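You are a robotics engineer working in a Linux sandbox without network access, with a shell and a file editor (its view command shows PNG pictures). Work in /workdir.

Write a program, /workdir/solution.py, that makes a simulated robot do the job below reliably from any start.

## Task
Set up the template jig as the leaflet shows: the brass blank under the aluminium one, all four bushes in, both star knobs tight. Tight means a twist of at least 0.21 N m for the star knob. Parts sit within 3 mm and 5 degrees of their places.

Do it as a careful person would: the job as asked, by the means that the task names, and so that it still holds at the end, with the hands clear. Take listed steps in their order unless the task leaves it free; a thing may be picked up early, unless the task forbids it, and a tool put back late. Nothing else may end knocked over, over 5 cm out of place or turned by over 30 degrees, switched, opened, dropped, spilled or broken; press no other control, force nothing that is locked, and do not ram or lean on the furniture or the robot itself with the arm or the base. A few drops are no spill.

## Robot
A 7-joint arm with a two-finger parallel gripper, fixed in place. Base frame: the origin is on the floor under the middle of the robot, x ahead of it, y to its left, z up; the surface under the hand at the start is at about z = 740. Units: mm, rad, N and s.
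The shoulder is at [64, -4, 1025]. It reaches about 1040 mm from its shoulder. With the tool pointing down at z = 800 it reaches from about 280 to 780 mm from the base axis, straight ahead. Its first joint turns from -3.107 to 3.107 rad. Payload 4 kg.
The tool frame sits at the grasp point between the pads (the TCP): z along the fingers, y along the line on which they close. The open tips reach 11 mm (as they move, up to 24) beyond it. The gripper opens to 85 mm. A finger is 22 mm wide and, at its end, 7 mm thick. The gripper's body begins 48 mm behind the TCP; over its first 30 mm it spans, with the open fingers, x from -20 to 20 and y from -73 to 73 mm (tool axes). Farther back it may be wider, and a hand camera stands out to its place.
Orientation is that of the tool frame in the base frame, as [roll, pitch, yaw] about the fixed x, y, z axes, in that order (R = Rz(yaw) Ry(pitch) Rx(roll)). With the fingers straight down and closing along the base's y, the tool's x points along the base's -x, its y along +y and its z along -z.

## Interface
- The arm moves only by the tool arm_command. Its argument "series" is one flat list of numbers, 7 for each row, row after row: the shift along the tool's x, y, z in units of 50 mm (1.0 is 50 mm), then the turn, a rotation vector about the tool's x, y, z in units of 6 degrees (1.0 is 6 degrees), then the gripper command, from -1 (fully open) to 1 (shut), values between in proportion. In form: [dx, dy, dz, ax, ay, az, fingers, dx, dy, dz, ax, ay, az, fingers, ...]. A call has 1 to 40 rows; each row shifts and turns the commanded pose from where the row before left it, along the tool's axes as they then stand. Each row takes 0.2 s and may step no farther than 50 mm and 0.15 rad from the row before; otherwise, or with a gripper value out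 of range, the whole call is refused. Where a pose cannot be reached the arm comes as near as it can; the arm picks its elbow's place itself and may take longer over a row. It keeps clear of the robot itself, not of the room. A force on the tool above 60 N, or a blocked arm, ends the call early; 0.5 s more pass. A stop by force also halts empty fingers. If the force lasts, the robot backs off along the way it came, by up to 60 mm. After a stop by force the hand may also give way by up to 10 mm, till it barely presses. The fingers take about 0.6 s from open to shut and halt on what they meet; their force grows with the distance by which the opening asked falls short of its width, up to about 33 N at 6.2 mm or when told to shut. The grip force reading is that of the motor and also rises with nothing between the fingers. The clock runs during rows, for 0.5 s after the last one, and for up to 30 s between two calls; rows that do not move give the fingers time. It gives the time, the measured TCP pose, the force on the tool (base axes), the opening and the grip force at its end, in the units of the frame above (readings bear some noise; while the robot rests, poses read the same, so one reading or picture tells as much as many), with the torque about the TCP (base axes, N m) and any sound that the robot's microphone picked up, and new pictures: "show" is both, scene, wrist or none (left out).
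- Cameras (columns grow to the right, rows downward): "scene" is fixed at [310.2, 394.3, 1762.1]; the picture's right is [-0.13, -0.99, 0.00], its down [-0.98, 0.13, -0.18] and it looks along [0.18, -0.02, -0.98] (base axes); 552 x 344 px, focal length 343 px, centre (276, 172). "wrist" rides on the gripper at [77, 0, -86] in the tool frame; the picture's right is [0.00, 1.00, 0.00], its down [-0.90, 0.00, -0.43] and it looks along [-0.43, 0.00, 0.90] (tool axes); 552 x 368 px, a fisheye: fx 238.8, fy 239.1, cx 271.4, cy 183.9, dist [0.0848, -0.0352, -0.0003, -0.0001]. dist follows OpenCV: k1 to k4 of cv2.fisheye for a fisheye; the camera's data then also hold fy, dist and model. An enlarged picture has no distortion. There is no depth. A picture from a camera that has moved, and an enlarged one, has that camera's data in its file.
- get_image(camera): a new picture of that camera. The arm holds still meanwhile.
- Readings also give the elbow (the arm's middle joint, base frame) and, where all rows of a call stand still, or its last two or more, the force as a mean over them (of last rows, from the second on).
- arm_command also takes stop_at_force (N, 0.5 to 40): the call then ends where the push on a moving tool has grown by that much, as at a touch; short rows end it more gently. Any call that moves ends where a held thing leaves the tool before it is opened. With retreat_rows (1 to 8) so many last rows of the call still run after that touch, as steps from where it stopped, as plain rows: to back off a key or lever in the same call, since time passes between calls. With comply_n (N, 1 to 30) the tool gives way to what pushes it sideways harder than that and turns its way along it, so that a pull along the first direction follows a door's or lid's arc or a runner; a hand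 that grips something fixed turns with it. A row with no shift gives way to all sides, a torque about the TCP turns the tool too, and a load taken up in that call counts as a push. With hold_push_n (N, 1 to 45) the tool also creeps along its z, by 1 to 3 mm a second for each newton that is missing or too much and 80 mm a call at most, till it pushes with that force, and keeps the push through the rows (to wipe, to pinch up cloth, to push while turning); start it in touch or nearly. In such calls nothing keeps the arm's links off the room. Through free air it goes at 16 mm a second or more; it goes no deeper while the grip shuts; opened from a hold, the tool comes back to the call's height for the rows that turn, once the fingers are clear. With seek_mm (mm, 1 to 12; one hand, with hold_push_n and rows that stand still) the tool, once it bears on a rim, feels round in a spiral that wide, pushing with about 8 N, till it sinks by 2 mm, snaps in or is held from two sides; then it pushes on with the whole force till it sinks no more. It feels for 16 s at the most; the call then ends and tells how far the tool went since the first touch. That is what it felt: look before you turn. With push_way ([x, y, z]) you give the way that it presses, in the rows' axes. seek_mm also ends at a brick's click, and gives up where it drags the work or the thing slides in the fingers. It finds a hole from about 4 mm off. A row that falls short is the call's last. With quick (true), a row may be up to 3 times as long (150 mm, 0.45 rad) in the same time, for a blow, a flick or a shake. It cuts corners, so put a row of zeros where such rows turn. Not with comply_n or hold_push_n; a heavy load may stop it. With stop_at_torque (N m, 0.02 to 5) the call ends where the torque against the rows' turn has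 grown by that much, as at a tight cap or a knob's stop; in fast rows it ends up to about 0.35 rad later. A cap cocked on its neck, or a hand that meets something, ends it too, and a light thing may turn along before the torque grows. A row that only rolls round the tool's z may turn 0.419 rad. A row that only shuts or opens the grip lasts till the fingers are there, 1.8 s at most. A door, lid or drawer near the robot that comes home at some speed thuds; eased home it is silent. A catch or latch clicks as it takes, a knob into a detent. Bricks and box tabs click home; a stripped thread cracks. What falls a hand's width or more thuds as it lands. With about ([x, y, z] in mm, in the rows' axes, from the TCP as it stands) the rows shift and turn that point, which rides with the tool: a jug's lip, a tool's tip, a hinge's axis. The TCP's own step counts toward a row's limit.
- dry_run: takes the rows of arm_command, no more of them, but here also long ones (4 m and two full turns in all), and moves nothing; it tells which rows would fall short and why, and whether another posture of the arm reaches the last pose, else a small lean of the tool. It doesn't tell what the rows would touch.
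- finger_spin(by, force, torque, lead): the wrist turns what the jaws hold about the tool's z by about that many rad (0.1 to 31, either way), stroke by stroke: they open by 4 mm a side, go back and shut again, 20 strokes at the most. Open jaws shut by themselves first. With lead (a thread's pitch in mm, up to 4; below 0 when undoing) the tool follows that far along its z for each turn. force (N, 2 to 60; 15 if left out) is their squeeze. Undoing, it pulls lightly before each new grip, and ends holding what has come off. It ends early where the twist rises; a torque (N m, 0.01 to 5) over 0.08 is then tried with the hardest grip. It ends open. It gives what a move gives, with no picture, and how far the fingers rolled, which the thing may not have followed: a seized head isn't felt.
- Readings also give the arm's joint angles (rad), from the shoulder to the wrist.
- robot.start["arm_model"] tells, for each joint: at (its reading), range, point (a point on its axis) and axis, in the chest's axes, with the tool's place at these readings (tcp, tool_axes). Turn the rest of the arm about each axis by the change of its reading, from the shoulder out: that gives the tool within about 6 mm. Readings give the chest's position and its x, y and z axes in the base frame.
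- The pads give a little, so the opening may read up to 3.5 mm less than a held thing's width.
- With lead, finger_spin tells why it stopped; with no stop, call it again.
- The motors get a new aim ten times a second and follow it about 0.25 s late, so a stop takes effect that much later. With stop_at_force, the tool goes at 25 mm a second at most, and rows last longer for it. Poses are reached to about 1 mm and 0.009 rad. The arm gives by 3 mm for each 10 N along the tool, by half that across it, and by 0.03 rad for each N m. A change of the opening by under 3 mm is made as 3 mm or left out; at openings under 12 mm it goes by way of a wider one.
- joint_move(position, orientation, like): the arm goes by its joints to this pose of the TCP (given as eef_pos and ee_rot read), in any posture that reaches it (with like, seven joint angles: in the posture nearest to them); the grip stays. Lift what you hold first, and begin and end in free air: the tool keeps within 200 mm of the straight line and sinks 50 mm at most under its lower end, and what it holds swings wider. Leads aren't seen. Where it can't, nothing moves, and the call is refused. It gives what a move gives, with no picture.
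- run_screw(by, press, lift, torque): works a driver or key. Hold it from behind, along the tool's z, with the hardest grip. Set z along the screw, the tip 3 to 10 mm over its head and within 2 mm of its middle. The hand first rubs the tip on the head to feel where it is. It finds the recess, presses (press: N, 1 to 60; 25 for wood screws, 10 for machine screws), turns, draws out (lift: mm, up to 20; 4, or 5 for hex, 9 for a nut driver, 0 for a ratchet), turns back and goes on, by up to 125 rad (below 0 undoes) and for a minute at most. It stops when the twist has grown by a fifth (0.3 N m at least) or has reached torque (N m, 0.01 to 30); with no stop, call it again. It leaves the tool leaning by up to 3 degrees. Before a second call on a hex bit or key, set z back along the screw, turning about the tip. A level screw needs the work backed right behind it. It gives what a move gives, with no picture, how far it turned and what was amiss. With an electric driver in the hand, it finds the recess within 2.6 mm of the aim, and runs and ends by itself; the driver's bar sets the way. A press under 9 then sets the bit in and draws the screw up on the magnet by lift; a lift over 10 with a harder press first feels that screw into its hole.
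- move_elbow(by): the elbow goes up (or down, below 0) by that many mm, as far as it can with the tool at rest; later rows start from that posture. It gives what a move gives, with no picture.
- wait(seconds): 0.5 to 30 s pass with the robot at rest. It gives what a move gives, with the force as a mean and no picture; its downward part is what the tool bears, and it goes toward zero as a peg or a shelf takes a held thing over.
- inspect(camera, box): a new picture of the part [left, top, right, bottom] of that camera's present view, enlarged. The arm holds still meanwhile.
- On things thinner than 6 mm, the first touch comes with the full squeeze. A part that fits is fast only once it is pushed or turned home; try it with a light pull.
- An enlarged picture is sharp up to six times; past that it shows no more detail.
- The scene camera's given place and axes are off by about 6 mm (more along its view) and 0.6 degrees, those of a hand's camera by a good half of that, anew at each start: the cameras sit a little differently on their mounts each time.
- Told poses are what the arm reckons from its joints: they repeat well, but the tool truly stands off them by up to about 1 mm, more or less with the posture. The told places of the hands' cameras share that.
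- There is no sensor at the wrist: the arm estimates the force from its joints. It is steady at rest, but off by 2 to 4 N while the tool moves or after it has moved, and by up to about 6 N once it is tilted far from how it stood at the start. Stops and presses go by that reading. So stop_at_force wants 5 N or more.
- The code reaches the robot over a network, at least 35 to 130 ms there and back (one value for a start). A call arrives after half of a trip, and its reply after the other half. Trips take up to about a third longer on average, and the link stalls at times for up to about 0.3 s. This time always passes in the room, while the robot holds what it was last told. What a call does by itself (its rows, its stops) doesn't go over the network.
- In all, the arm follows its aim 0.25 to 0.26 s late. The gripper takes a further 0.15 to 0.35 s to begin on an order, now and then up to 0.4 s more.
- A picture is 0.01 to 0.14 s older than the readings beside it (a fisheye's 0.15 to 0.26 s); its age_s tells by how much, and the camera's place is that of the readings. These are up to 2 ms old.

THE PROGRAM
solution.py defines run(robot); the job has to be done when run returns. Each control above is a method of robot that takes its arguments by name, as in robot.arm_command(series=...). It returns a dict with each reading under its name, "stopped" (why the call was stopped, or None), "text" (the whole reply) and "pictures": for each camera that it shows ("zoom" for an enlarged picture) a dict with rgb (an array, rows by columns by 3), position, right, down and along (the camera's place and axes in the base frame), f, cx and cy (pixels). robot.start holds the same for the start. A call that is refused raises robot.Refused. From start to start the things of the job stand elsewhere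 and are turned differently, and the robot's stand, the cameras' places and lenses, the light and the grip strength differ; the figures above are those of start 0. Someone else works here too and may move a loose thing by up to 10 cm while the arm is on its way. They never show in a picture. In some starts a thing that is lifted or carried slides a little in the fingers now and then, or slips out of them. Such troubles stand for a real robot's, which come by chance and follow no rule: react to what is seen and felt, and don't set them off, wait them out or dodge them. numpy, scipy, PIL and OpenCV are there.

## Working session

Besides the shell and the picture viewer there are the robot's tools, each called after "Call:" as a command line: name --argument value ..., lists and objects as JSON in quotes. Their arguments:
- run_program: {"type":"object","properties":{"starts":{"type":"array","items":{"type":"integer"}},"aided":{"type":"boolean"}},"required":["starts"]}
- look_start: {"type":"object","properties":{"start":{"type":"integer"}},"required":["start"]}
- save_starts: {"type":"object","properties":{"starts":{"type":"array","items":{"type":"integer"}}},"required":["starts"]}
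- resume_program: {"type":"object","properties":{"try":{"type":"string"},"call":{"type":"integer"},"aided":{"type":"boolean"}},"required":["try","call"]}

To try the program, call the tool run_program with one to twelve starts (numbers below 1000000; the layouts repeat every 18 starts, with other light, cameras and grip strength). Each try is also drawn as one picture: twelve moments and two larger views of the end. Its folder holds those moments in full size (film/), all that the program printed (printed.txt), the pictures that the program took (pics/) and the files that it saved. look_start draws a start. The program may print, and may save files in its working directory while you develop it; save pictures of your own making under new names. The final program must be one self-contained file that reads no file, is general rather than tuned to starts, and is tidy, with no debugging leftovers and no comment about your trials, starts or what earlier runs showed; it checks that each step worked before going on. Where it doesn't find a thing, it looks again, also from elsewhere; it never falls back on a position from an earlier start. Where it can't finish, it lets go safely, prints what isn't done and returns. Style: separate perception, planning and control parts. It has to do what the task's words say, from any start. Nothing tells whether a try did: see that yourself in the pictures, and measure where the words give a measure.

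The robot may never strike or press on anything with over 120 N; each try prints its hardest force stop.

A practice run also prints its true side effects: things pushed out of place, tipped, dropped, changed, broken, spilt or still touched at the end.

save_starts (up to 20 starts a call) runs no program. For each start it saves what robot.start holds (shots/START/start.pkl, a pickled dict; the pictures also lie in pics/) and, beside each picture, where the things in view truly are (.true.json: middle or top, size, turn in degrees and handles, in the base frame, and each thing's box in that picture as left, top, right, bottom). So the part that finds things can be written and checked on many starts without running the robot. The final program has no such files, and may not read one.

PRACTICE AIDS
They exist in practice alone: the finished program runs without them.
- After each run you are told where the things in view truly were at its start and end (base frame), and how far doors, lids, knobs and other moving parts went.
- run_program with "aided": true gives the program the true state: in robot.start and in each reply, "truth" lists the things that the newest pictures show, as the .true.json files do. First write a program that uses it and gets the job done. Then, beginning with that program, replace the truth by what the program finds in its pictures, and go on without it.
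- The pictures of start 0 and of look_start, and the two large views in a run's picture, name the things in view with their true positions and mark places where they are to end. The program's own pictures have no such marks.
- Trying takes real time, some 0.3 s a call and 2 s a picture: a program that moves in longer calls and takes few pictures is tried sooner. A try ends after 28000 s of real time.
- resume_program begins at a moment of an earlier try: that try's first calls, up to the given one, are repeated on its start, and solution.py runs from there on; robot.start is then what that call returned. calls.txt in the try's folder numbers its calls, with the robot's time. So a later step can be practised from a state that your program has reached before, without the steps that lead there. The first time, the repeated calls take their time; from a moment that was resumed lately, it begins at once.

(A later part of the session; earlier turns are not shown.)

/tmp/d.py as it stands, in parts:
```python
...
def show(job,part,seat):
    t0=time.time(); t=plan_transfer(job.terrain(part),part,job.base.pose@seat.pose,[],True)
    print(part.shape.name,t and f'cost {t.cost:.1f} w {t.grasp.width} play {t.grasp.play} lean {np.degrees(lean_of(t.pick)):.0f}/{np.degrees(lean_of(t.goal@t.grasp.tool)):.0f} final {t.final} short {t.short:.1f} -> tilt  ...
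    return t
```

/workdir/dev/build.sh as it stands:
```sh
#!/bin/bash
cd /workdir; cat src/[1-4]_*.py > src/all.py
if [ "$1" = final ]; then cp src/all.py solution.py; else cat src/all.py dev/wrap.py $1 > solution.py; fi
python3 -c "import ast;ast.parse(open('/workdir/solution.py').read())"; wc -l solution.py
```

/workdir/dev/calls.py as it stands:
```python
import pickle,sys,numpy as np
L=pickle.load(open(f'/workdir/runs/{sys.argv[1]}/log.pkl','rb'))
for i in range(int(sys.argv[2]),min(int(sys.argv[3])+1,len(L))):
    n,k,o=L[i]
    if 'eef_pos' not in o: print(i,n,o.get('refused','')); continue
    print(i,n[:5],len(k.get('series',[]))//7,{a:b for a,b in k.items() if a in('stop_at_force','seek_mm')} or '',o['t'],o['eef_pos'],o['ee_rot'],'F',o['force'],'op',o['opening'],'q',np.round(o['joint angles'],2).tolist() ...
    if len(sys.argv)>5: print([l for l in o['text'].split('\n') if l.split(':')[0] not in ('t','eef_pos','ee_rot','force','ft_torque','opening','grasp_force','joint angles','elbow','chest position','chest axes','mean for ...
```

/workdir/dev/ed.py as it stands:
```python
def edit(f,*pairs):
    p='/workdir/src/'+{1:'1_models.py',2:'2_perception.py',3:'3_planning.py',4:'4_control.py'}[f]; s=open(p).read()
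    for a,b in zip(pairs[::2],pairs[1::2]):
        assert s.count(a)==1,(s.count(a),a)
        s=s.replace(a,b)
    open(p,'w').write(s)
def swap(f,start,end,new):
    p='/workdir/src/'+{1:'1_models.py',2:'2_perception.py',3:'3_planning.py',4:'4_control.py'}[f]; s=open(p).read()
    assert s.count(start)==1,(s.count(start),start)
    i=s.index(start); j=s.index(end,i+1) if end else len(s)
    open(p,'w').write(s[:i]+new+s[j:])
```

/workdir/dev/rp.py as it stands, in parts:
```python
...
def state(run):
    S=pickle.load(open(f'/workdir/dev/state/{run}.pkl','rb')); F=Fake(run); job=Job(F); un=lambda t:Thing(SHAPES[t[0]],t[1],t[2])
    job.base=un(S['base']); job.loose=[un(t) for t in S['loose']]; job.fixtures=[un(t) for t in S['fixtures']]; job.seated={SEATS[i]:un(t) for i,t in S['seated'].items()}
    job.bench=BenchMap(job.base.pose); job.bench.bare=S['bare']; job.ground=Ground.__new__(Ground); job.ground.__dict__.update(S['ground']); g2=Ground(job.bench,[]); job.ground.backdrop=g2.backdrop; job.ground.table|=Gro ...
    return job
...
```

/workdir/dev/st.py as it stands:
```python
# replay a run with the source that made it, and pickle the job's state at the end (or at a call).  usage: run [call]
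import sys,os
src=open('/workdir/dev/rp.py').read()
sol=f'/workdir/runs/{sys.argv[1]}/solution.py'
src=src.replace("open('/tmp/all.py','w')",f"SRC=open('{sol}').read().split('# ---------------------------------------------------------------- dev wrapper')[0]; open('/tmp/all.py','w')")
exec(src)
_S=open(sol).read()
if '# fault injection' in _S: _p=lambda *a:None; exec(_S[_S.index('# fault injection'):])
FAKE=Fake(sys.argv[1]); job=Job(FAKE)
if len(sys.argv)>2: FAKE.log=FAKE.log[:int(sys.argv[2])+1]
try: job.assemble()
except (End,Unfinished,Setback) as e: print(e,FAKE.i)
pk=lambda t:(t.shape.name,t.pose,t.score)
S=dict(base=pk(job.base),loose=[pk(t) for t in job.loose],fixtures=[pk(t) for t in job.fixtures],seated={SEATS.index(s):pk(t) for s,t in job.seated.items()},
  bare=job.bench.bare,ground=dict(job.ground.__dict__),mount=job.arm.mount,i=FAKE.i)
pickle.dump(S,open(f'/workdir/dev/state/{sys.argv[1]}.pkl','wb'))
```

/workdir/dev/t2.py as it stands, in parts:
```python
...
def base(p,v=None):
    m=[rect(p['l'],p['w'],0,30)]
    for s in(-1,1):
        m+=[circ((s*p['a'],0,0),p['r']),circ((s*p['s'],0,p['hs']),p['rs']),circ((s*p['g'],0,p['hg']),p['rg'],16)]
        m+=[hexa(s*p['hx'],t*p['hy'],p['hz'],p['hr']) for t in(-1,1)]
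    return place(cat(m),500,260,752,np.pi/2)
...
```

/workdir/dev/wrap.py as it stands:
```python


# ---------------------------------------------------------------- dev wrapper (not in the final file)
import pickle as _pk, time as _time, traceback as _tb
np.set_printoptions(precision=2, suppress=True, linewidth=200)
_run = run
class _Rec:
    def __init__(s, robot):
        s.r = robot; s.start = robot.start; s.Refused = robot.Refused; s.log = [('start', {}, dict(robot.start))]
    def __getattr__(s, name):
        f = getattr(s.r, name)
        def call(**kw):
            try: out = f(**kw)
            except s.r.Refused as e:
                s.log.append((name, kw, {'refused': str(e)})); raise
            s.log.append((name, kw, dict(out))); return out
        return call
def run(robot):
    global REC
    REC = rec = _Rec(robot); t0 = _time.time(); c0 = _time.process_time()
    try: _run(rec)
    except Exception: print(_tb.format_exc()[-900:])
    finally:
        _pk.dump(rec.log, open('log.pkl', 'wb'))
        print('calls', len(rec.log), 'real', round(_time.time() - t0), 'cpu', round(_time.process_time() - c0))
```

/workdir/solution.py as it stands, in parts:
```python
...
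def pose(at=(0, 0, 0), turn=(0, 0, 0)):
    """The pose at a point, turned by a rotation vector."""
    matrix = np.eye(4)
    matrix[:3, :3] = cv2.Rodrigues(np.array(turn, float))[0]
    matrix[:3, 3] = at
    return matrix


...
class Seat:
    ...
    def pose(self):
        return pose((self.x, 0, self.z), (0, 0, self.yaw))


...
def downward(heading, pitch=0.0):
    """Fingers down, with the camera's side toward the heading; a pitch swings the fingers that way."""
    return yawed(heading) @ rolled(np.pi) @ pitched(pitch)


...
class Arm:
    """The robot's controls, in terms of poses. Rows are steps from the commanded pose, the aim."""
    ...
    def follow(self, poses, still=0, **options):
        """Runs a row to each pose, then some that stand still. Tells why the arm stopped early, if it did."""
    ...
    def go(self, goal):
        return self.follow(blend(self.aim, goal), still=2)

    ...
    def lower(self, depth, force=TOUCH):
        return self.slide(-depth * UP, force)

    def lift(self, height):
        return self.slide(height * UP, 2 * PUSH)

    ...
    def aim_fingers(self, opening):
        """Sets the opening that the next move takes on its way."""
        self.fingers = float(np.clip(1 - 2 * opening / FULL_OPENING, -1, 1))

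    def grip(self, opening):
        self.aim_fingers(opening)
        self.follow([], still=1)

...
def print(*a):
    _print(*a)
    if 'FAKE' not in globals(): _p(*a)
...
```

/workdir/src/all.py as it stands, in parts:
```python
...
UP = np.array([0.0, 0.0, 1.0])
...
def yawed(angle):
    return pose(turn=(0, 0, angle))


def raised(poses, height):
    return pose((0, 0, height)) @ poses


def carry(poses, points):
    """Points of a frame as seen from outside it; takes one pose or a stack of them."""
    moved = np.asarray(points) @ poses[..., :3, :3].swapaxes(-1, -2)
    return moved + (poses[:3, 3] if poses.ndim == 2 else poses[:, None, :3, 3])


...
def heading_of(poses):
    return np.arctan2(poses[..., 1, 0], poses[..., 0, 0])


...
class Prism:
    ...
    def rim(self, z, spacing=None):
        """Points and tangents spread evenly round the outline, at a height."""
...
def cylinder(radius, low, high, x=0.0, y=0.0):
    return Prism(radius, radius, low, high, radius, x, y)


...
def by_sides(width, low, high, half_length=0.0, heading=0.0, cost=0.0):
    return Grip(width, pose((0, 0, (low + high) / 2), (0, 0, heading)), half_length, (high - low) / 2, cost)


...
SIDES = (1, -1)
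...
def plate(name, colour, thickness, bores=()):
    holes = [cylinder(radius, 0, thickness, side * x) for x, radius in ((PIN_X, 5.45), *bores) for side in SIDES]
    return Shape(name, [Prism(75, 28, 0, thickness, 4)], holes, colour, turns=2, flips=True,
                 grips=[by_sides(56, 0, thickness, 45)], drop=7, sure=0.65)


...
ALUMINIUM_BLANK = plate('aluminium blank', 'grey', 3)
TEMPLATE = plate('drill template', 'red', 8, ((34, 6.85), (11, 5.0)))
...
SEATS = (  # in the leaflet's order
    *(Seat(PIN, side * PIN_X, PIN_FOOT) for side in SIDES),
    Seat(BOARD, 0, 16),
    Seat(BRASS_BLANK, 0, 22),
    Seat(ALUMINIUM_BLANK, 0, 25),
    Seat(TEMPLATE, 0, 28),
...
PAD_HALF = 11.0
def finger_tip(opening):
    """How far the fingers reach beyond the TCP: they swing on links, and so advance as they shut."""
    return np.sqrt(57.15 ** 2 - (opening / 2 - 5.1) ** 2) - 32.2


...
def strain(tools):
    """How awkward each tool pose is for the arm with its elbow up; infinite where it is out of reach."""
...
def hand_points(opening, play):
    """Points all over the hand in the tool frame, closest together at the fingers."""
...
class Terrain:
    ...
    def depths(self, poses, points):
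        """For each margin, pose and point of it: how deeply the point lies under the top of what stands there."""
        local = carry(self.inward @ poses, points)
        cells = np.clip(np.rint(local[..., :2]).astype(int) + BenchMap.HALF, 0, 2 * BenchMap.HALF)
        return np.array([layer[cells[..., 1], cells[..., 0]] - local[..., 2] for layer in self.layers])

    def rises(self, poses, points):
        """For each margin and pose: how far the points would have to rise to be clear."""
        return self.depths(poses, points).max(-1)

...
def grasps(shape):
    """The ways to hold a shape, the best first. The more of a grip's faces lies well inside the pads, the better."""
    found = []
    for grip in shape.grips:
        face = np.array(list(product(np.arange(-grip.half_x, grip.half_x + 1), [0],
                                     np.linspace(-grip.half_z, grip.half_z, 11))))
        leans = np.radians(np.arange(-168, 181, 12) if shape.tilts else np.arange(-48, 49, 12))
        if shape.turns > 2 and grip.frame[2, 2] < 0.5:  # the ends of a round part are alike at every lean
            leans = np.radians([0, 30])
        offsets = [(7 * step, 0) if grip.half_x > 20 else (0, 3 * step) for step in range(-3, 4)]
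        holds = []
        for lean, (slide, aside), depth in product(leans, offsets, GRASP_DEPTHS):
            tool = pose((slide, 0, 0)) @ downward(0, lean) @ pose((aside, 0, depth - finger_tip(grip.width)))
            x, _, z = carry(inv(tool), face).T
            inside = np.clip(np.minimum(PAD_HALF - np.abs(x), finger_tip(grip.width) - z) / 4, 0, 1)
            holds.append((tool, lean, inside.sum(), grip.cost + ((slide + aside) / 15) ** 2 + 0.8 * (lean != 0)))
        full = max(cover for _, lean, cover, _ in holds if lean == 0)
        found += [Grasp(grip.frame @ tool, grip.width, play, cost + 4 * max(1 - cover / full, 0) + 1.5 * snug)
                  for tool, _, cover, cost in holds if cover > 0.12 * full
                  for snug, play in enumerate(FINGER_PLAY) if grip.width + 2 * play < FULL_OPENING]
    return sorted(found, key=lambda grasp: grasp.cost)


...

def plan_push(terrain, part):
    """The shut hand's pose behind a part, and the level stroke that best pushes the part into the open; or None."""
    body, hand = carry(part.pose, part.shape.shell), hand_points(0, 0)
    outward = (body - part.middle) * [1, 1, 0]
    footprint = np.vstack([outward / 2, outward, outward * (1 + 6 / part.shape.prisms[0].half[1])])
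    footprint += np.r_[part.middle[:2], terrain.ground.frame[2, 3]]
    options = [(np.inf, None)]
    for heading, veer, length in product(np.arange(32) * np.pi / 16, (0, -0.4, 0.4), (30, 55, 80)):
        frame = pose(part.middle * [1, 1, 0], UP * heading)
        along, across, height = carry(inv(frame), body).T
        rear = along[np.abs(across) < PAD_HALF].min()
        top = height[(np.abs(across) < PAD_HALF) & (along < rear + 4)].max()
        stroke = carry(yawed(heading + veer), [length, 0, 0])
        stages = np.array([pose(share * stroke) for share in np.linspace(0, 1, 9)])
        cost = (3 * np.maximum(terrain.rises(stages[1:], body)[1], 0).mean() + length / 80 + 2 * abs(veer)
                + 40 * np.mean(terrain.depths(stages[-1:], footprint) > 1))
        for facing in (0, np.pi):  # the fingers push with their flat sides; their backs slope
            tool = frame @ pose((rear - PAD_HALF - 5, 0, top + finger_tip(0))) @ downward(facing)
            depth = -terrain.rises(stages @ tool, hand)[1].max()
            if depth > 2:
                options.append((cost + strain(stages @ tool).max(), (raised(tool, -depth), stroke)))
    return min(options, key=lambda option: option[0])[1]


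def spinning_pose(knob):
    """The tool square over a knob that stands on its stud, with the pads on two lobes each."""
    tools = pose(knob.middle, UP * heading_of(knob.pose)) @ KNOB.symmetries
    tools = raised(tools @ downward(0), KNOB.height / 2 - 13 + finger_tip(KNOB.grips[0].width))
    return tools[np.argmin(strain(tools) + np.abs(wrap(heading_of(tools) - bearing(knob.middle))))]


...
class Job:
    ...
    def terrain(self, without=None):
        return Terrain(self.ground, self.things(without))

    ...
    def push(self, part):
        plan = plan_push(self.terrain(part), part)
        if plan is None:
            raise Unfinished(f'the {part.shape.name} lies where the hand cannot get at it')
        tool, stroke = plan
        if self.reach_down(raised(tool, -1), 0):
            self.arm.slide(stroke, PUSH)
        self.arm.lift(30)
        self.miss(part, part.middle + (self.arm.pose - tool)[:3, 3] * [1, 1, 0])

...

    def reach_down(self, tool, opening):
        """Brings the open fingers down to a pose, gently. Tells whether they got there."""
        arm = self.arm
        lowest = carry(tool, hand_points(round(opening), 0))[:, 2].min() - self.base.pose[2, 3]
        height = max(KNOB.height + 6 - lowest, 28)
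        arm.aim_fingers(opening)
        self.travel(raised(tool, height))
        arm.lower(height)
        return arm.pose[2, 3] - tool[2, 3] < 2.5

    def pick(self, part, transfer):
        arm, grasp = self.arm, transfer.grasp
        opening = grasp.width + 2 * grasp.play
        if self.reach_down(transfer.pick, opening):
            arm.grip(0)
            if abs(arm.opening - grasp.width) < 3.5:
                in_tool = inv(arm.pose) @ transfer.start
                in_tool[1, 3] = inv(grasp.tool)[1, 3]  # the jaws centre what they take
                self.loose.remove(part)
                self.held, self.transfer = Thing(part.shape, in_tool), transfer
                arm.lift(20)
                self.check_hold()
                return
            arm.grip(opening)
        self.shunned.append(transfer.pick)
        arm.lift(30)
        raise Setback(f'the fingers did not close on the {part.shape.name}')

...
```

```bash
cd /workdir; grep -vE "overlook" runs/029_start8/trace.txt | cut -c1-150 | head -40
```

```text
#2 PICK  sight 0.92
#8   hand 0.93 off [ 0.49 -0.22 -0.27] [-0.  -0.2 -0.1] guide 0.18 [0. 0.]
#11   down [ 0.46 -0.1   1.93] of 5.5 F [-0.3, -0.9, -1.4] row 3: 
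#15   back 0.91 off [ 0.24 -0.13  0.44] [-0.   0.3 -0. ]
#17 PICK brass blank at [ 526.5  -225.85  742.59] tilt 0.4 cost 3.2 lean 0.4/0.0 play 6.0 short 0.0  sight 0.92
#22 Trying again: the fingers did not close on the brass blank.
#24 PICK brass blank at [ 525.81 -226.27  742.43] tilt 0.6 cost 4.1 lean 0.6/0.0 play 6.0 short 0.0  sight 0.90
#29 Trying again: the fingers did not close on the brass blank.
#31 PICK brass blank at [ 526.12 -225.95  742.59] tilt 0.6 cost 4.1 lean 0.6/0.0 play 6.0 short 0.0  sight 0.92
#36 Trying again: the fingers did not close on the brass blank.
#38 PICK brass blank at [ 525.94 -226.29  742.36] tilt 0.6 cost 6.2 lean 0.6/0.0 play 6.0 short 0.0  sight 0.92
#43 Trying again: the fingers did not close on the brass blank.
#45 PICK brass blank at [ 526.29 -226.07  742.58] tilt 0.7 cost 7.1 lean 0.7/0.0 play 6.0 short 0.0  sight 0.91
#50 Trying again: the fingers did not close on the brass blank.
#52 PICK brass blank at [ 526.06 -226.23  742.46] tilt 0.7 cost 7.1 lean 0.7/0.0 play 6.0 short 0.0  sight 0.92
#57 Trying again: the fingers did not close on the brass blank.
#59 PICK brass blank at [ 526.21 -226.06  742.42] tilt 0.7 cost 9.2 lean 0.7/0.0 play 6.0 short 0.0  sight 0.92
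#65 Trying again: the fingers did not close on the brass blank.
#67 PICK brass blank at [ 526.25 -226.51  742.33] tilt 0.7 cost 10.1 lean 0.7/0.0 play 6.0 short 0.0  sight 0.91
#72 Trying again: the fingers did not close on the brass blank.
#74 PICK brass blank at [ 526.1  -226.51  742.44] tilt 0.7 cost 12.2 lean 0.7/0.0 play 6.0 short 0.0  sight 0.92
#79 Trying again: the fingers did not close on the brass blank.
#81 PICK brass blank at [ 527.05 -229.24  742.43] tilt 0.7 cost 13.1 lean 0.7/0.0 play 6.0 short 0.0  sight 0.91
#86 Trying again: the fingers did not close on the brass blank.
#86 Stopping: the brass blank would not go into its place.
#88 Not done: brass blank not in place; aluminium blank not in place; drill template not in place; small bush not in place; small bush not in place; l
#88 calls 89 real 117 cpu 12
```

```bash
cd /workdir; python3 dev/calls.py 029_start8 18 22 | cut -c1-150; python3 dev/calls.py 029_start8 75 79 | cut -c1-150;  cat > dev/exp8.py <<'E'
def run(robot):
    arm=Arm.__new__(Arm); arm.robot,arm.reading,arm.fingers=robot,robot.start,-1.0; arm.aim=arm.pose
    def where():
        T=robot.get_image(camera='wrist')['truth']
        t=[t for t in T if t['name']=='brass blank'][0]; print('  brass',t['centre'],t['tilt'],t['yaw']); return np.array(t['centre']),np.radians(t['yaw']+180)
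    def st(n): print(n,arm.pose[2,3].round(1),arm.reading['force'],arm.opening,arm.reading['grasp_force'])
    def pick(op,force,to,hold):
        c,y=where(); arm.aim_fingers(op)
        arm.go(pose((*c[:2],780))@downward(y)); arm.lower(28,force); st('down')
        arm.aim_fingers(to)
        if hold: arm.follow([],4,hold_push_n=hold); arm.aim=arm.pose
        else: arm.follow([],1)
        st('shut'); arm.lift(15); st('up'); where()
        if arm.opening>50: arm.lower(16)
        arm.grip(op); arm.lift(30)
    pick(62,7,0,0); pick(68,7,0,0); pick(62,7,53,0); pick(62,7,0,8); pick(62,15,0,0)
E
cat src/[1-4]_*.py > solution.py; echo "np.set_printoptions(precision=1,suppress=True)" >> solution.py; cat dev/exp8.py >> solution.py
```

```text
18 arm_c 6  212.3 [526.4, -226.2, 792.2] [3.142, 0.003, -0.002] F [-1.4, 1.2, 3.7] op 68.4 q  
19 arm_c 9 {'stop_at_force': 7.0} 214.8 [526.8, -226.1, 762.2] [3.142, 0.003, -0.002] F [-0.4, 1.7, 3.3] op 68.4 q  
20 arm_c 1  216.9 [528.6, -225.3, 767.5] [3.14, -0.002, 0.002] F [0.1, 2.7, 9.2] op 0.0 q  
21 arm_c 1  218.9 [528.7, -225.4, 767.5] [3.14, -0.002, 0.002] F [-1.1, 1.7, 1.4] op 68.0 q  
22 arm_c 9 {'stop_at_force': 26.0} 221.5 [526.4, -226.1, 791.8] [3.14, 0.007, 0.002] F [-2.6, 1.3, -0.5] op 68.0 q  
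75 arm_c 6  321.6 [527.1, -226.7, 792.1] [3.138, 0.014, 0.0] F [-1.3, -0.6, 2.2] op 68.4 q  
76 arm_c 9 {'stop_at_force': 7.0} 323.9 [526.8, -226.8, 761.3] [3.138, 0.014, 0.0] F [0.7, 0.2, 3.8] op 68.4 q  
77 arm_c 1  325.6 [529.1, -226.7, 767.4] [3.14, 0.007, 0.0] F [-0.2, 1.0, 10.9] op 0.0 q  
78 arm_c 1  327.6 [529.1, -226.5, 767.6] [3.14, 0.007, 0.0] F [-0.7, 0.5, 2.1] op 68.0 q  
79 arm_c 9 {'stop_at_force': 26.0} 330.0 [527.3, -226.1, 791.3] [3.14, 0.016, 0.0] F [-2.2, 1.1, -0.7] op 68.0 q  
```

Call:
resume_program --try "029_start8" --call 107 --aided true

```text
start 8: the program ran to its end; ended at 272 s after 45 calls; force stops 0; side effects: none; picture: runs/030_start8/film.png
truly, at the start (base frame, mm): locating pin middle [572.0, -491.0, 766.0], turned 180.0 degrees; locating pin middle [528.0, -491.0, 766.0], turned 180.0 degrees; brown backing board middle [240.0, -608.0, 755.0], turned -180.0 degrees; brass blank middle [55.0, -436.0, 753.0], turned -180.0 degrees; long aluminium blank middle [55.0, -608.0, 753.0], turned -180.0 degrees; red drill template middle [55.0, -522.0, 756.0], turned -180.0 degrees; large drill bush middle [565.0, -432.0, 749.0], turned -34.0 degrees; small drill bush middle [643.0, -486.0, 749.0], turned 149.0 degrees; small drill bush middle [299.0, -374.0, 749.0], turned 154.0 degrees; large drill bush middle [227.0, -370.0, 749.0], turned -103.0 degrees; blue heel spacer middle [544.0, -360.0, 750.0], turned 37.0 degrees; strap clamp middle [514.0, -588.0, 745.0], turned -126.0 degrees; blue heel spacer middle [413.0, -306.0, 750.0], turned -44.0 degrees; strap clamp middle [653.0, -554.0, 745.0], turned 168.0 degrees; star knob middle [603.0, -654.0, 754.0], turned -144.0 degrees; star knob middle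 [317.0, -285.0, 754.0], turned 147.0 degrees
truly, at the end (base frame, mm): brown backing board middle [310.0, -451.0, 759.0], turned -180.0 degrees; brass blank middle [527.0, -232.0, 741.0], turned -180.0 degrees; long aluminium blank middle [55.0, -608.0, 753.0], turned -180.0 degrees; red drill template middle [55.0, -522.0, 756.0], turned -180.0 degrees; large drill bush middle [565.0, -432.0, 749.0], turned -34.0 degrees; small drill bush middle [643.0, -486.0, 749.0], turned 149.0 degrees; small drill bush middle [299.0, -374.0, 749.0], turned 154.0 degrees; blue heel spacer middle [544.0, -360.0, 750.0], turned 37.0 degrees; strap clamp middle [514.0, -588.0, 745.0], turned -126.0 degrees; blue heel spacer middle [413.0, -306.0, 750.0], turned -44.0 degrees; strap clamp middle [653.0, -554.0, 745.0], turned 168.0 degrees; star knob middle [603.0, -654.0, 754.0], turned -144.0 degrees
  brass [526.0, -227.0, 741.0] 0 -180.0
down 759.0 [-0.3, 1.3, 3.7] 62.3 0.1
shut 760.3 [-0.4, 1.7, 5.7] 56.0 36.9
up 773.4 [-1.1, 2.5, -3.5] 56.0 36.8
  brass [526.0, -228.0, 754.0] 0 180.0
  brass [527.0, -229.0, 741.0] 0 -180.0
down 757.2 [-1.6, 1.6, 3.5] 68.4 0.0
shut 760.4 [-1.5, 2.7, 5.0] 56.0 36.5
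up 772.0 [-2.0, -0.9, -3.1] 56.0 36.8
  brass [527.0, -229.0, 753.0] 0 -180.0
  brass [527.0, -230.0, 741.0] 0 -180.0
down 758.9 [-1.1, 0.3, 3.2] 62.3 0.1
shut 760.3 [-2.7, 1.1, 5.7] 56.0 18.2
up 774.0 [-0.8, -0.2, -2.5] 56.0 17.9
  brass [527.0, -231.0, 755.0] 0 -180.0
  brass [527.0, -231.0, 741.0] 0 -180.0
down 759.1 [-0.1, 0.0, 2.4] 61.6 0.5
shut 760.5 [-1.7, 0.7, 6.4] 56.0 35.4
up 772.1 [-1.0, 0.1, -3.2] 56.0 36.0
  brass [527.0, -232.0, 753.0] 0 -180.0
  brass [527.0, -232.0, 741.0] 0 -180.0
down 760.3 [-1.1, -0.5, 0.6] 57.6 0.1
shut 760.5 [-1.4, 1.5, 3.1] 56.0 36.3
up 772.9 [-1.2, 0.5, -3.2] 56.0 36.7
  brass [527.0, -232.0, 754.0] 0 -180.0
```

```bash
cd /workdir; cat > /tmp/e.py <<'E'
exec(open('/workdir/dev/ed.py').read())
swap(3,"def plan_push(","def spinning_pose(",'''def push_cost(terrain, part, contact, stroke):
    """How hemmed in a part is once a point of it has been pushed along: it swings freely, or as it is forced to."""
    half = part.shape.prisms[0].half[1]
    body = carry(part.pose, part.shape.shell) - part.middle
    lever = (contact - part.middle) * [1, 1, 0]
    forced = np.linspace(-0.4, 0.4, 41)
    swing = np.cross(lever, stroke)[2] / (lever @ lever + 1.1 * np.mean(body[:, :2] ** 2))
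    ends = np.array([pose(contact + stroke, UP * turn) @ pose(part.middle - contact) for turn in swing + forced])
    jams = 100 * np.mean(terrain.depths(ends, body * (1 - 2.5 / half))[0] > 2, axis=1) + 2 * np.abs(forced)
    rings = np.vstack([cylinder(half + room, 0, 0).rim(0, 6)[0] for room in (3, 7, 11, 15, 30)])
    middle = pose(np.r_[ends[jams.argmin(), :2, 3], terrain.ground.frame[2, 3]])
    return jams.min() + 40 * np.mean(terrain.depths(middle[None], rings)[:2] > 1)


def plan_push(terrain, part, shunned):
    """The shut hand's pose beside a part, and the level stroke that best pushes the part into the open; or None."""
    body, hand = carry(part.pose, part.shape.shell), hand_points(0, 0)
    lie = np.radians(cv2.minAreaRect(np.float32(body[:, :2]))[2])
    options = [(np.inf, None)]
    for heading, share, veer, length in product(lie + np.arange(4) * np.pi / 2, np.linspace(-0.9, 0.9, 7),
                                                (0, -0.45, 0.45), (15, 30, 50, 75)):
        frame = pose(part.middle * [1, 1, 0], UP * heading)
        along, across, height = carry(inv(frame), body).T
        aside = share * np.abs(across).max()
        in_path = np.abs(across - aside) < 7
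        if not in_path.any():
            continue
        rear = along[in_path].min()
        contact = frame @ pose((rear, aside, height[in_path & (along < rear + 4)].max()))
        way = carry(yawed(heading + veer), [1, 0, 0])
        stages = np.array([pose(way * run) for run in np.linspace(0, length + 5, 9)])
        tool = min((contact @ pose((-PAD_HALF - 5, 0, finger_tip(0))) @ downward(facing) for facing in (0, np.pi)),
                   key=lambda tool: strain(stages @ tool).max())  # the fingers push with their flat sides
        depth = -terrain.rises(stages @ tool, hand)[0].max()
        if depth > 2:
            cost = (push_cost(terrain, part, contact[:3, 3], way * length) + strain(stages @ tool).max() / 2
                    + length / 100 + sum(2 * (norm((tool - failed)[:2, 3]) < 12) for failed in shunned))
            options.append((cost, (raised(tool, -depth), stages[-1, :3, 3])))
    return min(options, key=lambda option: option[0])[1]


''')
edit(4,"plan = plan_push(self.terrain(part), part)","plan = plan_push(self.terrain(part), part, self.shunned)",
"""        if self.reach_down(raised(tool, -1), 0):
""","""        self.shunned.append(tool)
        if self.reach_down(tool, 0, 1.5):
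""",
'''    def reach_down(self, tool, opening):
        """Brings the open fingers down to a pose, gently. Tells whether they got there."""''','''    def reach_down(self, tool, opening, beyond=0.0):
        """Brings the fingers gently down to a pose, or on till they touch. Tells whether they got there."""''',
"        arm.lower(height)\n","        arm.lower(height + beyond)\n",
"""        if self.reach_down(transfer.pick, opening):
""","""        clearance = -self.terrain(part).rises(transfer.pick[None], hand_points(grasp.width, grasp.play))[0, 0]
        scraping = part.shape.height < 7 and clearance < 3  # a thin plate is only caught by tips on the ground
        if self.reach_down(transfer.pick, opening, 7 * scraping):
""")
E
python3 /tmp/e.py; python3 dev/st.py 024_start8 125 | tail -1; cat > /tmp/t.py <<'E'
exec(open('/tmp/d.py').read())
def sh(job,b):
    t0=time.time(); p=plan_push(job.terrain(b),b,[]); print(b.middle,b.pose[:3,2],'push',p and (p[0][:3,3],np.degrees(heading_of(p[0])).round(),p[1]),round(time.time()-t0,1))
for r,shape in (('024_start8',ALUMINIUM_BLANK),('024_start13',TEMPLATE)):
    job=state(r); b=[t for t in job.loose if t.shape is shape][0]; sh(job,b)
    if shape is ALUMINIUM_BLANK:
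        for x in (222,200,260,310,400): b.pose=pose((x,-524,job.base.pose[2,3])); sh(job,b)
E
python3 /tmp/t.py
```

```text
log ended 126
[ 217.39 -504.98  753.49] [ 0.   -0.42  0.91] push (array([ 308.4 , -497.12,  781.44]), np.float64(0.0), array([-31.51, -15.24,   0.  ])) 0.4
[ 222.   -524.    742.22] [0. 0. 1.] push (array([ 313.  , -515.6 ,  765.44]), np.float64(-0.0), array([-31.52, -15.22,   0.  ])) 0.3
[ 200.   -524.    742.22] [0. 0. 1.] push (array([ 291.  , -524.  ,  765.44]), np.float64(-0.0), array([-18.01,  -8.7 ,   0.  ])) 0.3
[ 260.   -524.    742.22] [0. 0. 1.] push (array([ 169.  , -524.  ,  765.44]), np.float64(-0.0), array([ 72.04, -34.8 ,   0.  ])) 0.4
[ 310.   -524.    742.22] [0. 0. 1.] push (array([ 219.  , -524.  ,  765.44]), np.float64(-0.0), array([18.01,  8.7 ,  0.  ])) 0.4
[ 400.   -524.    742.22] [0. 0. 1.] push (array([ 491.  , -498.8 ,  765.44]), np.float64(-0.0), array([-18.01,   8.7 ,   0.  ])) 0.5
[553.92 153.65 757.66] [ 0.52 -0.02  0.86] push (array([526.99,  63.6 , 781.03]), np.float64(88.0), array([37.56, 70.63,  0.  ])) 0.5
```

```bash
cd /workdir; cat > /tmp/e.py <<'E'
exec(open('/workdir/dev/ed.py').read())
edit(3,"jams = 100 * np.mean(terrain.depths(ends, body * (1 - 2.5 / half))[0] > 2, axis=1) + 2 * np.abs(forced)","jams = 60 * np.sqrt(np.mean(terrain.depths(ends, body * (1 - 2.5 / half))[0] > 2, axis=1)) + 2 * np.abs(forced)")
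E
python3 /tmp/e.py; python3 /tmp/t.py; python3 dev/mkres.py 024_start8 "last=5"
```

```text
[ 217.39 -504.98  753.49] [ 0.   -0.42  0.91] push (array([ 308.4 , -497.12,  781.44]), np.float64(0.0), array([-31.51, -15.24,   0.  ])) 0.5
[ 222.   -524.    742.22] [0. 0. 1.] push (array([ 313.  , -549.2 ,  765.44]), np.float64(-0.0), array([-18.01,   8.7 ,   0.  ])) 0.3
[ 200.   -524.    742.22] [0. 0. 1.] push (array([ 291.  , -524.  ,  765.44]), np.float64(-0.0), array([-18.01,  -8.7 ,   0.  ])) 0.3
[ 260.   -524.    742.22] [0. 0. 1.] push (array([ 169.  , -540.8 ,  765.44]), np.float64(-0.0), array([18.01,  8.7 ,  0.  ])) 0.4
[ 310.   -524.    742.22] [0. 0. 1.] push (array([ 219.  , -524.  ,  765.44]), np.float64(-0.0), array([18.01,  8.7 ,  0.  ])) 0.5
[ 400.   -524.    742.22] [0. 0. 1.] push (array([ 491.  , -498.8 ,  765.44]), np.float64(-0.0), array([-18.01,   8.7 ,   0.  ])) 0.5
[553.92 153.65 757.66] [ 0.52 -0.02  0.86] push (array([526.99,  63.6 , 781.03]), np.float64(88.0), array([37.56, 70.63,  0.  ])) 0.5
1819 solution.py
```

Call:
resume_program --try "024_start8" --call 125 --aided true

```text
start 8: the program ran to its end; ended at 727 s after 117 calls; force stops 0; side effects: none; picture: runs/031_start8/film.png
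truly, at the start (base frame, mm): locating pin middle [572.0, -491.0, 766.0], turned 180.0 degrees; locating pin middle [528.0, -491.0, 766.0], turned 180.0 degrees; brown backing board middle [240.0, -608.0, 755.0], turned -180.0 degrees; brass blank middle [55.0, -436.0, 753.0], turned -180.0 degrees; long aluminium blank middle [55.0, -608.0, 753.0], turned -180.0 degrees; red drill template middle [55.0, -522.0, 756.0], turned -180.0 degrees; large drill bush middle [565.0, -432.0, 749.0], turned -34.0 degrees; small drill bush middle [643.0, -486.0, 749.0], turned 149.0 degrees; small drill bush middle [299.0, -374.0, 749.0], turned 154.0 degrees; large drill bush middle [227.0, -370.0, 749.0], turned -103.0 degrees; blue heel spacer middle [544.0, -360.0, 750.0], turned 37.0 degrees; strap clamp middle [514.0, -588.0, 745.0], turned -126.0 degrees; blue heel spacer middle [413.0, -306.0, 750.0], turned -44.0 degrees; strap clamp middle [653.0, -554.0, 745.0], turned 168.0 degrees; star knob middle [603.0, -654.0, 754.0], turned -144.0 degrees; star knob middle [317.0, -285.0, 754.0], turned 147.0 degrees
truly, at the end (base frame, mm): locating pin middle [363.0, -451.0, 766.0], turned 179.0 degrees; locating pin middle [257.0, -451.0, 766.0], turned -179.0 degrees; brown backing board middle [309.0, -451.0, 759.0], turned 180.0 degrees; brass blank middle [310.0, -451.0, 763.0], turned 180.0 degrees; long aluminium blank middle [178.0, -531.0, 741.0], turned -174.0 degrees; red drill template middle [46.0, -523.0, 756.0], turned -180.0 degrees; large drill bush middle [565.0, -432.0, 749.0], turned -34.0 degrees; small drill bush middle [643.0, -486.0, 749.0], turned 149.0 degrees; large drill bush middle [227.0, -370.0, 749.0], turned -103.0 degrees; blue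 heel spacer middle [544.0, -360.0, 750.0], turned 37.0 degrees; strap clamp middle [514.0, -588.0, 745.0], turned -126.0 degrees; blue heel spacer middle [413.0, -306.0, 750.0], turned -44.0 degrees; strap clamp middle [653.0, -554.0, 745.0], turned 168.0 degrees; star knob middle [603.0, -654.0, 754.0], turned -144.0 degrees; star knob middle [317.0, -285.0, 754.0], turned 147.0 degrees; template jig leaflet middle [174.0, -787.0, 873.0], turned -170.0 degrees
Trying again: the aluminium blank had to be pushed into the open.
Trying again: the aluminium blank had to be pushed into the open.
Trying again: the aluminium blank had to be pushed into the open.
Trying again: the aluminium blank had to be pushed into the open.
Trying again: the aluminium blank had to be pushed into the open.
Trying again: the aluminium blank had to be pushed into the open.
Trying again: the aluminium blank had to be pushed into the open.
Trying again: the aluminium blank had to be pushed into the open.
Trying again: the aluminium blank had to be pushed into the open.
Trying again: the aluminium blank had to be pushed into the open.
Stopping: the aluminium blank would not go into its place.
Not done: aluminium blank not in place; drill template not in place; small bush not in place; small bush not in place; large bush not in place; large bush not in place; heel spacer not in place; heel spacer not in place; strap clamp not in place; strap clamp not in place; star knob not in place; star knob not in place; star knob not tight; star knob not tight
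calls 118 real 516 cpu 197
```

```bash
cd /workdir; grep -E "wipe|truth|PICK|down|back|lower" runs/031_start8/trace.txt | cut -c1-150 | head -34
```

```text
#3   wipe [-31.51 -15.24   0.  ] [ 276.8 -512.6  779.9] [2.4, 0.3, 0.5] 
#12   searched; truth [([196.0, -514.0, 751.0], 20, 180.0)]
#15   wipe [ 15.23 -31.51   0.  ] [ 211.6 -502.3  780.4] [-1.3, 1.6, 1.3] 
#24   searched; truth [([197.0, -525.0, 741.0], 0, -180.0)]
#27   wipe [-17.98  -8.76   0.  ] [ 270.2 -524.4  764.7] [0.6, 0.4, 0.2] 
#37   searched; truth [([184.0, -527.0, 741.0], 0, -180.0)]
#40   wipe [-17.98  -8.76   0.  ] [ 260.8 -524.9  765.1] [5.8, 3.5, 0.3] 
#49   searched; truth [([176.0, -528.0, 741.0], 0, -180.0)]
#52   wipe [ 8.65 18.03  0.  ] [ 251.2 -561.5  769.4] [-0.2, 1.1, 1.4] stopped in row 6: th
#61   searched; truth [([178.0, -530.0, 741.0], 0, -176.0)]
#64   wipe [-18.62   7.3    0.  ] [ 262.  -524.   764.8] [2.4, -0.6, 3.2] stopped in row 6: th
#74   searched; truth [([177.0, -530.0, 741.0], 0, -176.0)]
#77   wipe [-18.56   7.46   0.  ] [ 262.2 -525.4  764.8] [-1.3, -0.4, 2.6] stopped in row 6: th
#86   searched; truth [([177.0, -530.0, 741.0], 0, -176.0)]
#89   wipe [-18.56   7.46   0.  ] [ 262.4 -526.   764.7] [0.6, 0.4, -0.4] stopped in row 6: th
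#98   searched; truth [([177.0, -530.0, 741.0], 0, -176.0)]
#101   wipe [-19.95  -1.37   0.  ] [ 261.7 -514.4  764.5] [1.4, -0.3, 1.2] stopped in row 5: th
#111   searched; truth [([177.0, -531.0, 741.0], 0, -177.0)]
#114   wipe [ 7.63 18.49  0.  ] [ 251.9 -561.4  767.6] [-0.3, -0.6, 1.6] stopped in row 6: th
```

```bash
cd /workdir; for d in runs/0{0,1}*_start* runs/02[0-2]_start*; do [ -f $d/printed.txt ] && grep -H "slipped" $d/printed.txt | cut -c6-120; done | sed 's/\/printed.txt//' | head -40; ls runs | awk -F_ '{print $1}' | uniq -c | awk '{printf "%s:%s ",$2,$1}'
```

```text
016_start4:Trying again: the locating pin slipped out of the fingers.
020_start2:Trying again: the backing board slipped out of the fingers.
021_start2:Trying again: the brass blank slipped out of the fingers.
021_start6:Trying again: the strap clamp slipped out of the fingers.
022_start10:Trying again: the strap clamp slipped out of the fingers.
022_start3:Trying again: the locating pin slipped out of the fingers.
022_start5:Trying again: the backing board slipped out of the fingers.
002:1 003:1 004:1 005:1 006:1 007:1 008:1 009:1 010:1 011:6 012:1 013:1 014:1 015:1 016:3 017:1 018:1 019:1 020:4 021:4 022:8 023:8 024:4 025:1 026:1 027:1 028:1 029:1 030:1 031:1 
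```

```bash
cd /workdir; cat > /tmp/e.py <<'E'
exec(open('/workdir/dev/ed.py').read())
swap(3,"def push_cost(","def spinning_pose(",'''class Stranded:
    """A part that cannot be gripped where it lies, as a box round it: x along its length, z = 0 where it rests."""

    def __init__(self, terrain, part):
        body = carry(part.pose, part.shape.shell)
        middle, sizes, angle = cv2.minAreaRect(np.float32(body[:, :2]))
        self.terrain, self.half = terrain, np.array([max(sizes), min(sizes)]) / 2
        self.frame = pose((*middle, body[:, 2].min()), UP * np.radians(angle + 90 * (sizes[0] < sizes[1])))
        self.body = carry(inv(self.frame), body)

    def hemmed_in(self, at):
        """The share of the ground that is taken under the part, plus that beside its freest stretch."""
        def taken(across):
            points = np.array(list(product(np.arange(-self.half[0], self.half[0] + 4, 4), across, [0])))
            return (self.terrain.depths(at[None], points)[1, 0] > 2).reshape(-1, len(across)).mean(1)

        beside = taken(np.outer(SIDES, self.half[1] + np.arange(0, 20, 4)).ravel())
        return taken(np.linspace(-0.7, 0.7, 5) * self.half[1]).mean() + np.convolve(beside, [1 / 7] * 7, 'valid').min()

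    def cost_after(self, contact, stroke):
        """How badly it lies once a point of it has been pushed along. It swings freely, or as it is forced to."""
        lever, forced = contact * [1, 1, 0], np.linspace(-0.4, 0.4, 41)
        swing = np.cross(lever, stroke)[2] / (lever @ lever + self.half @ self.half / 3.5)
        ends = np.array([self.frame @ pose(lever + stroke, UP * turn) @ pose(-lever) for turn in swing + forced])
        core = self.body * np.r_[1 - 2.5 / self.half, 1]
        jams = 60 * np.sqrt(np.mean(self.terrain.depths(ends, core)[0] > 2, axis=1)) + 2 * np.abs(forced)
        return jams.min() + 40 * self.hemmed_in(ends[jams.argmin()])

    def contacts(self):
        """Frames on top of its outline, all round, with x pointing inward."""
        for side in (yawed(quarter * np.pi / 2) for quarter in range(4)):
            along, across, height = carry(inv(side), self.body).T
            for aside in np.arange(-(across.max() // 7), across.max() / 7) * 7:
                in_path = np.abs(across - aside) < 7
                if in_path.any():
                    rear = along[in_path].min()
                    yield side @ pose((rear, aside, height[in_path & (along < rear + 4)].max()))

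    def best_push(self, shunned):
        """The shut hand's pose beside the part, and the level stroke that best pushes it into the open; or None."""
        options = [(np.inf, None)]
        for contact, veer, length in product(self.contacts(), (0, -0.45, 0.45), (15, 30, 50, 75)):
            way = (contact @ yawed(veer))[:3, 0]
            stages = np.array([pose(self.frame[:3, :3] @ way * run) for run in np.linspace(0, length + 5, 9)])
            behind = self.frame @ contact @ pose((-PAD_HALF - 5, 0, finger_tip(0)))
            tool = min((behind @ downward(facing) for facing in (0, np.pi)),  # the fingers push with their flat sides
                       key=lambda tool: strain(stages @ tool).max())
            depth = -self.terrain.rises(stages @ tool, hand_points(0, 0))[0].max()
            if depth > 2:
                cost = (self.cost_after(contact[:3, 3], way * length) + strain(stages @ tool).max() / 2 + length / 100
                        + sum(2 * (norm((tool - failed)[:2, 3]) < 12) for failed in shunned))
                options.append((cost, (raised(tool, -depth), stages[-1, :3, 3])))
        return min(options, key=lambda option: option[0])[1]


''')
edit(4,"plan = plan_push(self.terrain(part), part, self.shunned)","plan = Stranded(self.terrain(part), part).best_push(self.shunned)")
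edit(1,"by_sides(56, 0, thickness, 45)","by_sides(56, 0, thickness, 71)")
edit(3,"offsets = [(7 * step, 0) if grip.half_x > 20 else (0, 3 * step) for step in range(-3, 4)]",
"""steps = int((grip.half_x - 7) // 7) if grip.half_x > 20 else 3
        offsets = [(7 * step, 0) if grip.half_x > 20 else (0, 3 * step) for step in range(-steps, steps + 1)]""")
E
python3 /tmp/e.py; cat > /tmp/t.py <<'E'
exec(open('/tmp/d.py').read())
def sh(job,b):
    seat=next(s for s in SEATS if s.shape is b.shape)
    if show(job,b,seat): return
    t0=time.time(); p=Stranded(job.terrain(b),b).best_push([]); print('  ',b.middle,b.pose[:3,2],'push',p and (p[0][:3,3],np.degrees(heading_of(p[0])).round(),p[1]),round(time.time()-t0,1))
for r,shape in (('024_start8',ALUMINIUM_BLANK),('024_start13',TEMPLATE)):
    job=state(r); b=[t for t in job.loose if t.shape is shape][0]; sh(job,b)
    if shape is ALUMINIUM_BLANK:
        for x in (222,200,260,310,400): b.pose=pose((x,-524,job.base.pose[2,3])); sh(job,b)
E
python3 /tmp/t.py
```

```text
aluminium blank None 3.8
   [ 217.39 -504.98  753.49] [ 0.   -0.42  0.91] push (array([ 308.4 , -490.94,  783.44]), np.float64(0.0), array([-31.51, -15.24,   0.  ])) 0.8
aluminium blank None 3.5
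   [ 222.   -524.    742.22] [0. 0. 1.] push (array([ 313.  , -545.  ,  765.44]), np.float64(-0.0), array([-18.01,  -8.7 ,   0.  ])) 0.6
aluminium blank cost 18.3 w 56 play 6.0 lean 0/0 final True short 0.0 -> tilt 0 2.7
aluminium blank None 3.5
   [ 260.   -524.    742.22] [0. 0. 1.] push (array([ 169.  , -517.  ,  765.44]), np.float64(-0.0), array([ 49.52, -23.92,   0.  ])) 0.7
aluminium blank None 3.5
   [ 310.   -524.    742.22] [0. 0. 1.] push (array([ 401.  , -517.  ,  765.44]), np.float64(-0.0), array([-49.52, -23.92,   0.  ])) 0.8
aluminium blank None 3.5
   [ 400.   -524.    742.22] [0. 0. 1.] push (array([ 309.  , -517.  ,  765.44]), np.float64(-0.0), array([20., -0.,  0.])) 0.8
drill template None 4.1
   [553.92 153.65 757.66] [ 0.52 -0.02  0.86] push (array([536.47, 245.38, 792.23]), np.float64(88.0), array([ 31.98, -73.33,   0.  ])) 0.8
```

```bash
cd /workdir && ls && ls dev && wc -l src/*.py && cat dev/build.sh && cat dev/mkres.py
```

```text
dev
pics
runs
shots
solution.py
src
start0
a.png
b.png
build.sh
calls.py
ed.py
exp1.py
exp2.py
exp3.py
exp4.py
exp5.py
exp6.py
exp7.py
exp8.py
geo.py
inject.py
lib.py
m_scene0.png
m_scene1.png
m_wrist0.png
m_wrist1.png
mkres.py
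mo.py
mont.py
odd.py
pic.py
pics.py
pnp.pkl
rp.py
show.py
st.py
state
t1.py
t2.py
t3.py
t4.py
tp1.py
tp10.py
tp11.py
tp2.py
tp3.py
tp4.py
tp5.py
tp6.py
tp7.py
tp8.py
tp9.py
trace.py
vers
wrap.py
   383 src/1_models.py
   468 src/2_perception.py
   368 src/3_planning.py
   529 src/4_control.py
  1733 src/all.py
  3481 total
#!/bin/bash
cd /workdir; cat src/[1-4]_*.py > src/all.py
if [ "$1" = final ]; then cp src/all.py solution.py; else cat src/all.py dev/wrap.py $1 > solution.py; fi
python3 -c "import ast;ast.parse(open('/workdir/solution.py').read())"; wc -l solution.py
# builds a solution.py that goes on from a saved state (dev/state/RUN.pkl).  usage: RUN 'python run on job first' [extra files]
import sys,pickle,zlib,base64,subprocess
run=sys.argv[1]; S=pickle.load(open(f'/workdir/dev/state/{run}.pkl','rb')); S['lens']=pickle.load(open(f'/workdir/runs/{run}/log.pkl','rb'))[0][2]['pictures']['wrist']
S['lens']['rgb']=S['lens']['rgb']*0+int(S['lens']['rgb'].mean())
subprocess.run(['/workdir/dev/build.sh',' '.join(['dev/trace.py']+sys.argv[3:])])
open('/workdir/solution.py','a').write(f'''
import zlib,base64
_S=_pk.loads(zlib.decompress(base64.b64decode({base64.b64encode(zlib.compress(pickle.dumps(S),9))!r})))
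_SH={{s.name:s for s in (PIN,HOLDER,LARGE_BUSH,SMALL_BUSH,SPACER,CLAMP,KNOB,*PLATES,BASE,BATTENS,THUMB_NUT)}}
def _ainit(s,robot):
    s.robot,s.reading=robot,robot.start; s.aim=s.pose; s.aim_fingers(s.opening); s.lens=_S['lens']; s.mount=_S['mount']
Arm.__init__=_ainit
def _asm(job):
    un=lambda t:Thing(_SH[t[0]],t[1],t[2])
    job.base=un(_S['base']); job.loose=[un(t) for t in _S['loose']]; job.fixtures=[un(t) for t in _S['fixtures']]; job.seated={{SEATS[i]:un(t) for i,t in _S['seated'].items()}}
    job.ground=Ground.__new__(Ground); job.ground.__dict__.update(_S['ground']); last=16
    {sys.argv[2]}
    for seat in SEATS[:last]:
        if seat not in job.seated:
            job.fill(seat)
            if seat.shape is KNOB: job.tighten(seat)
Job.assemble=_asm
''')
```

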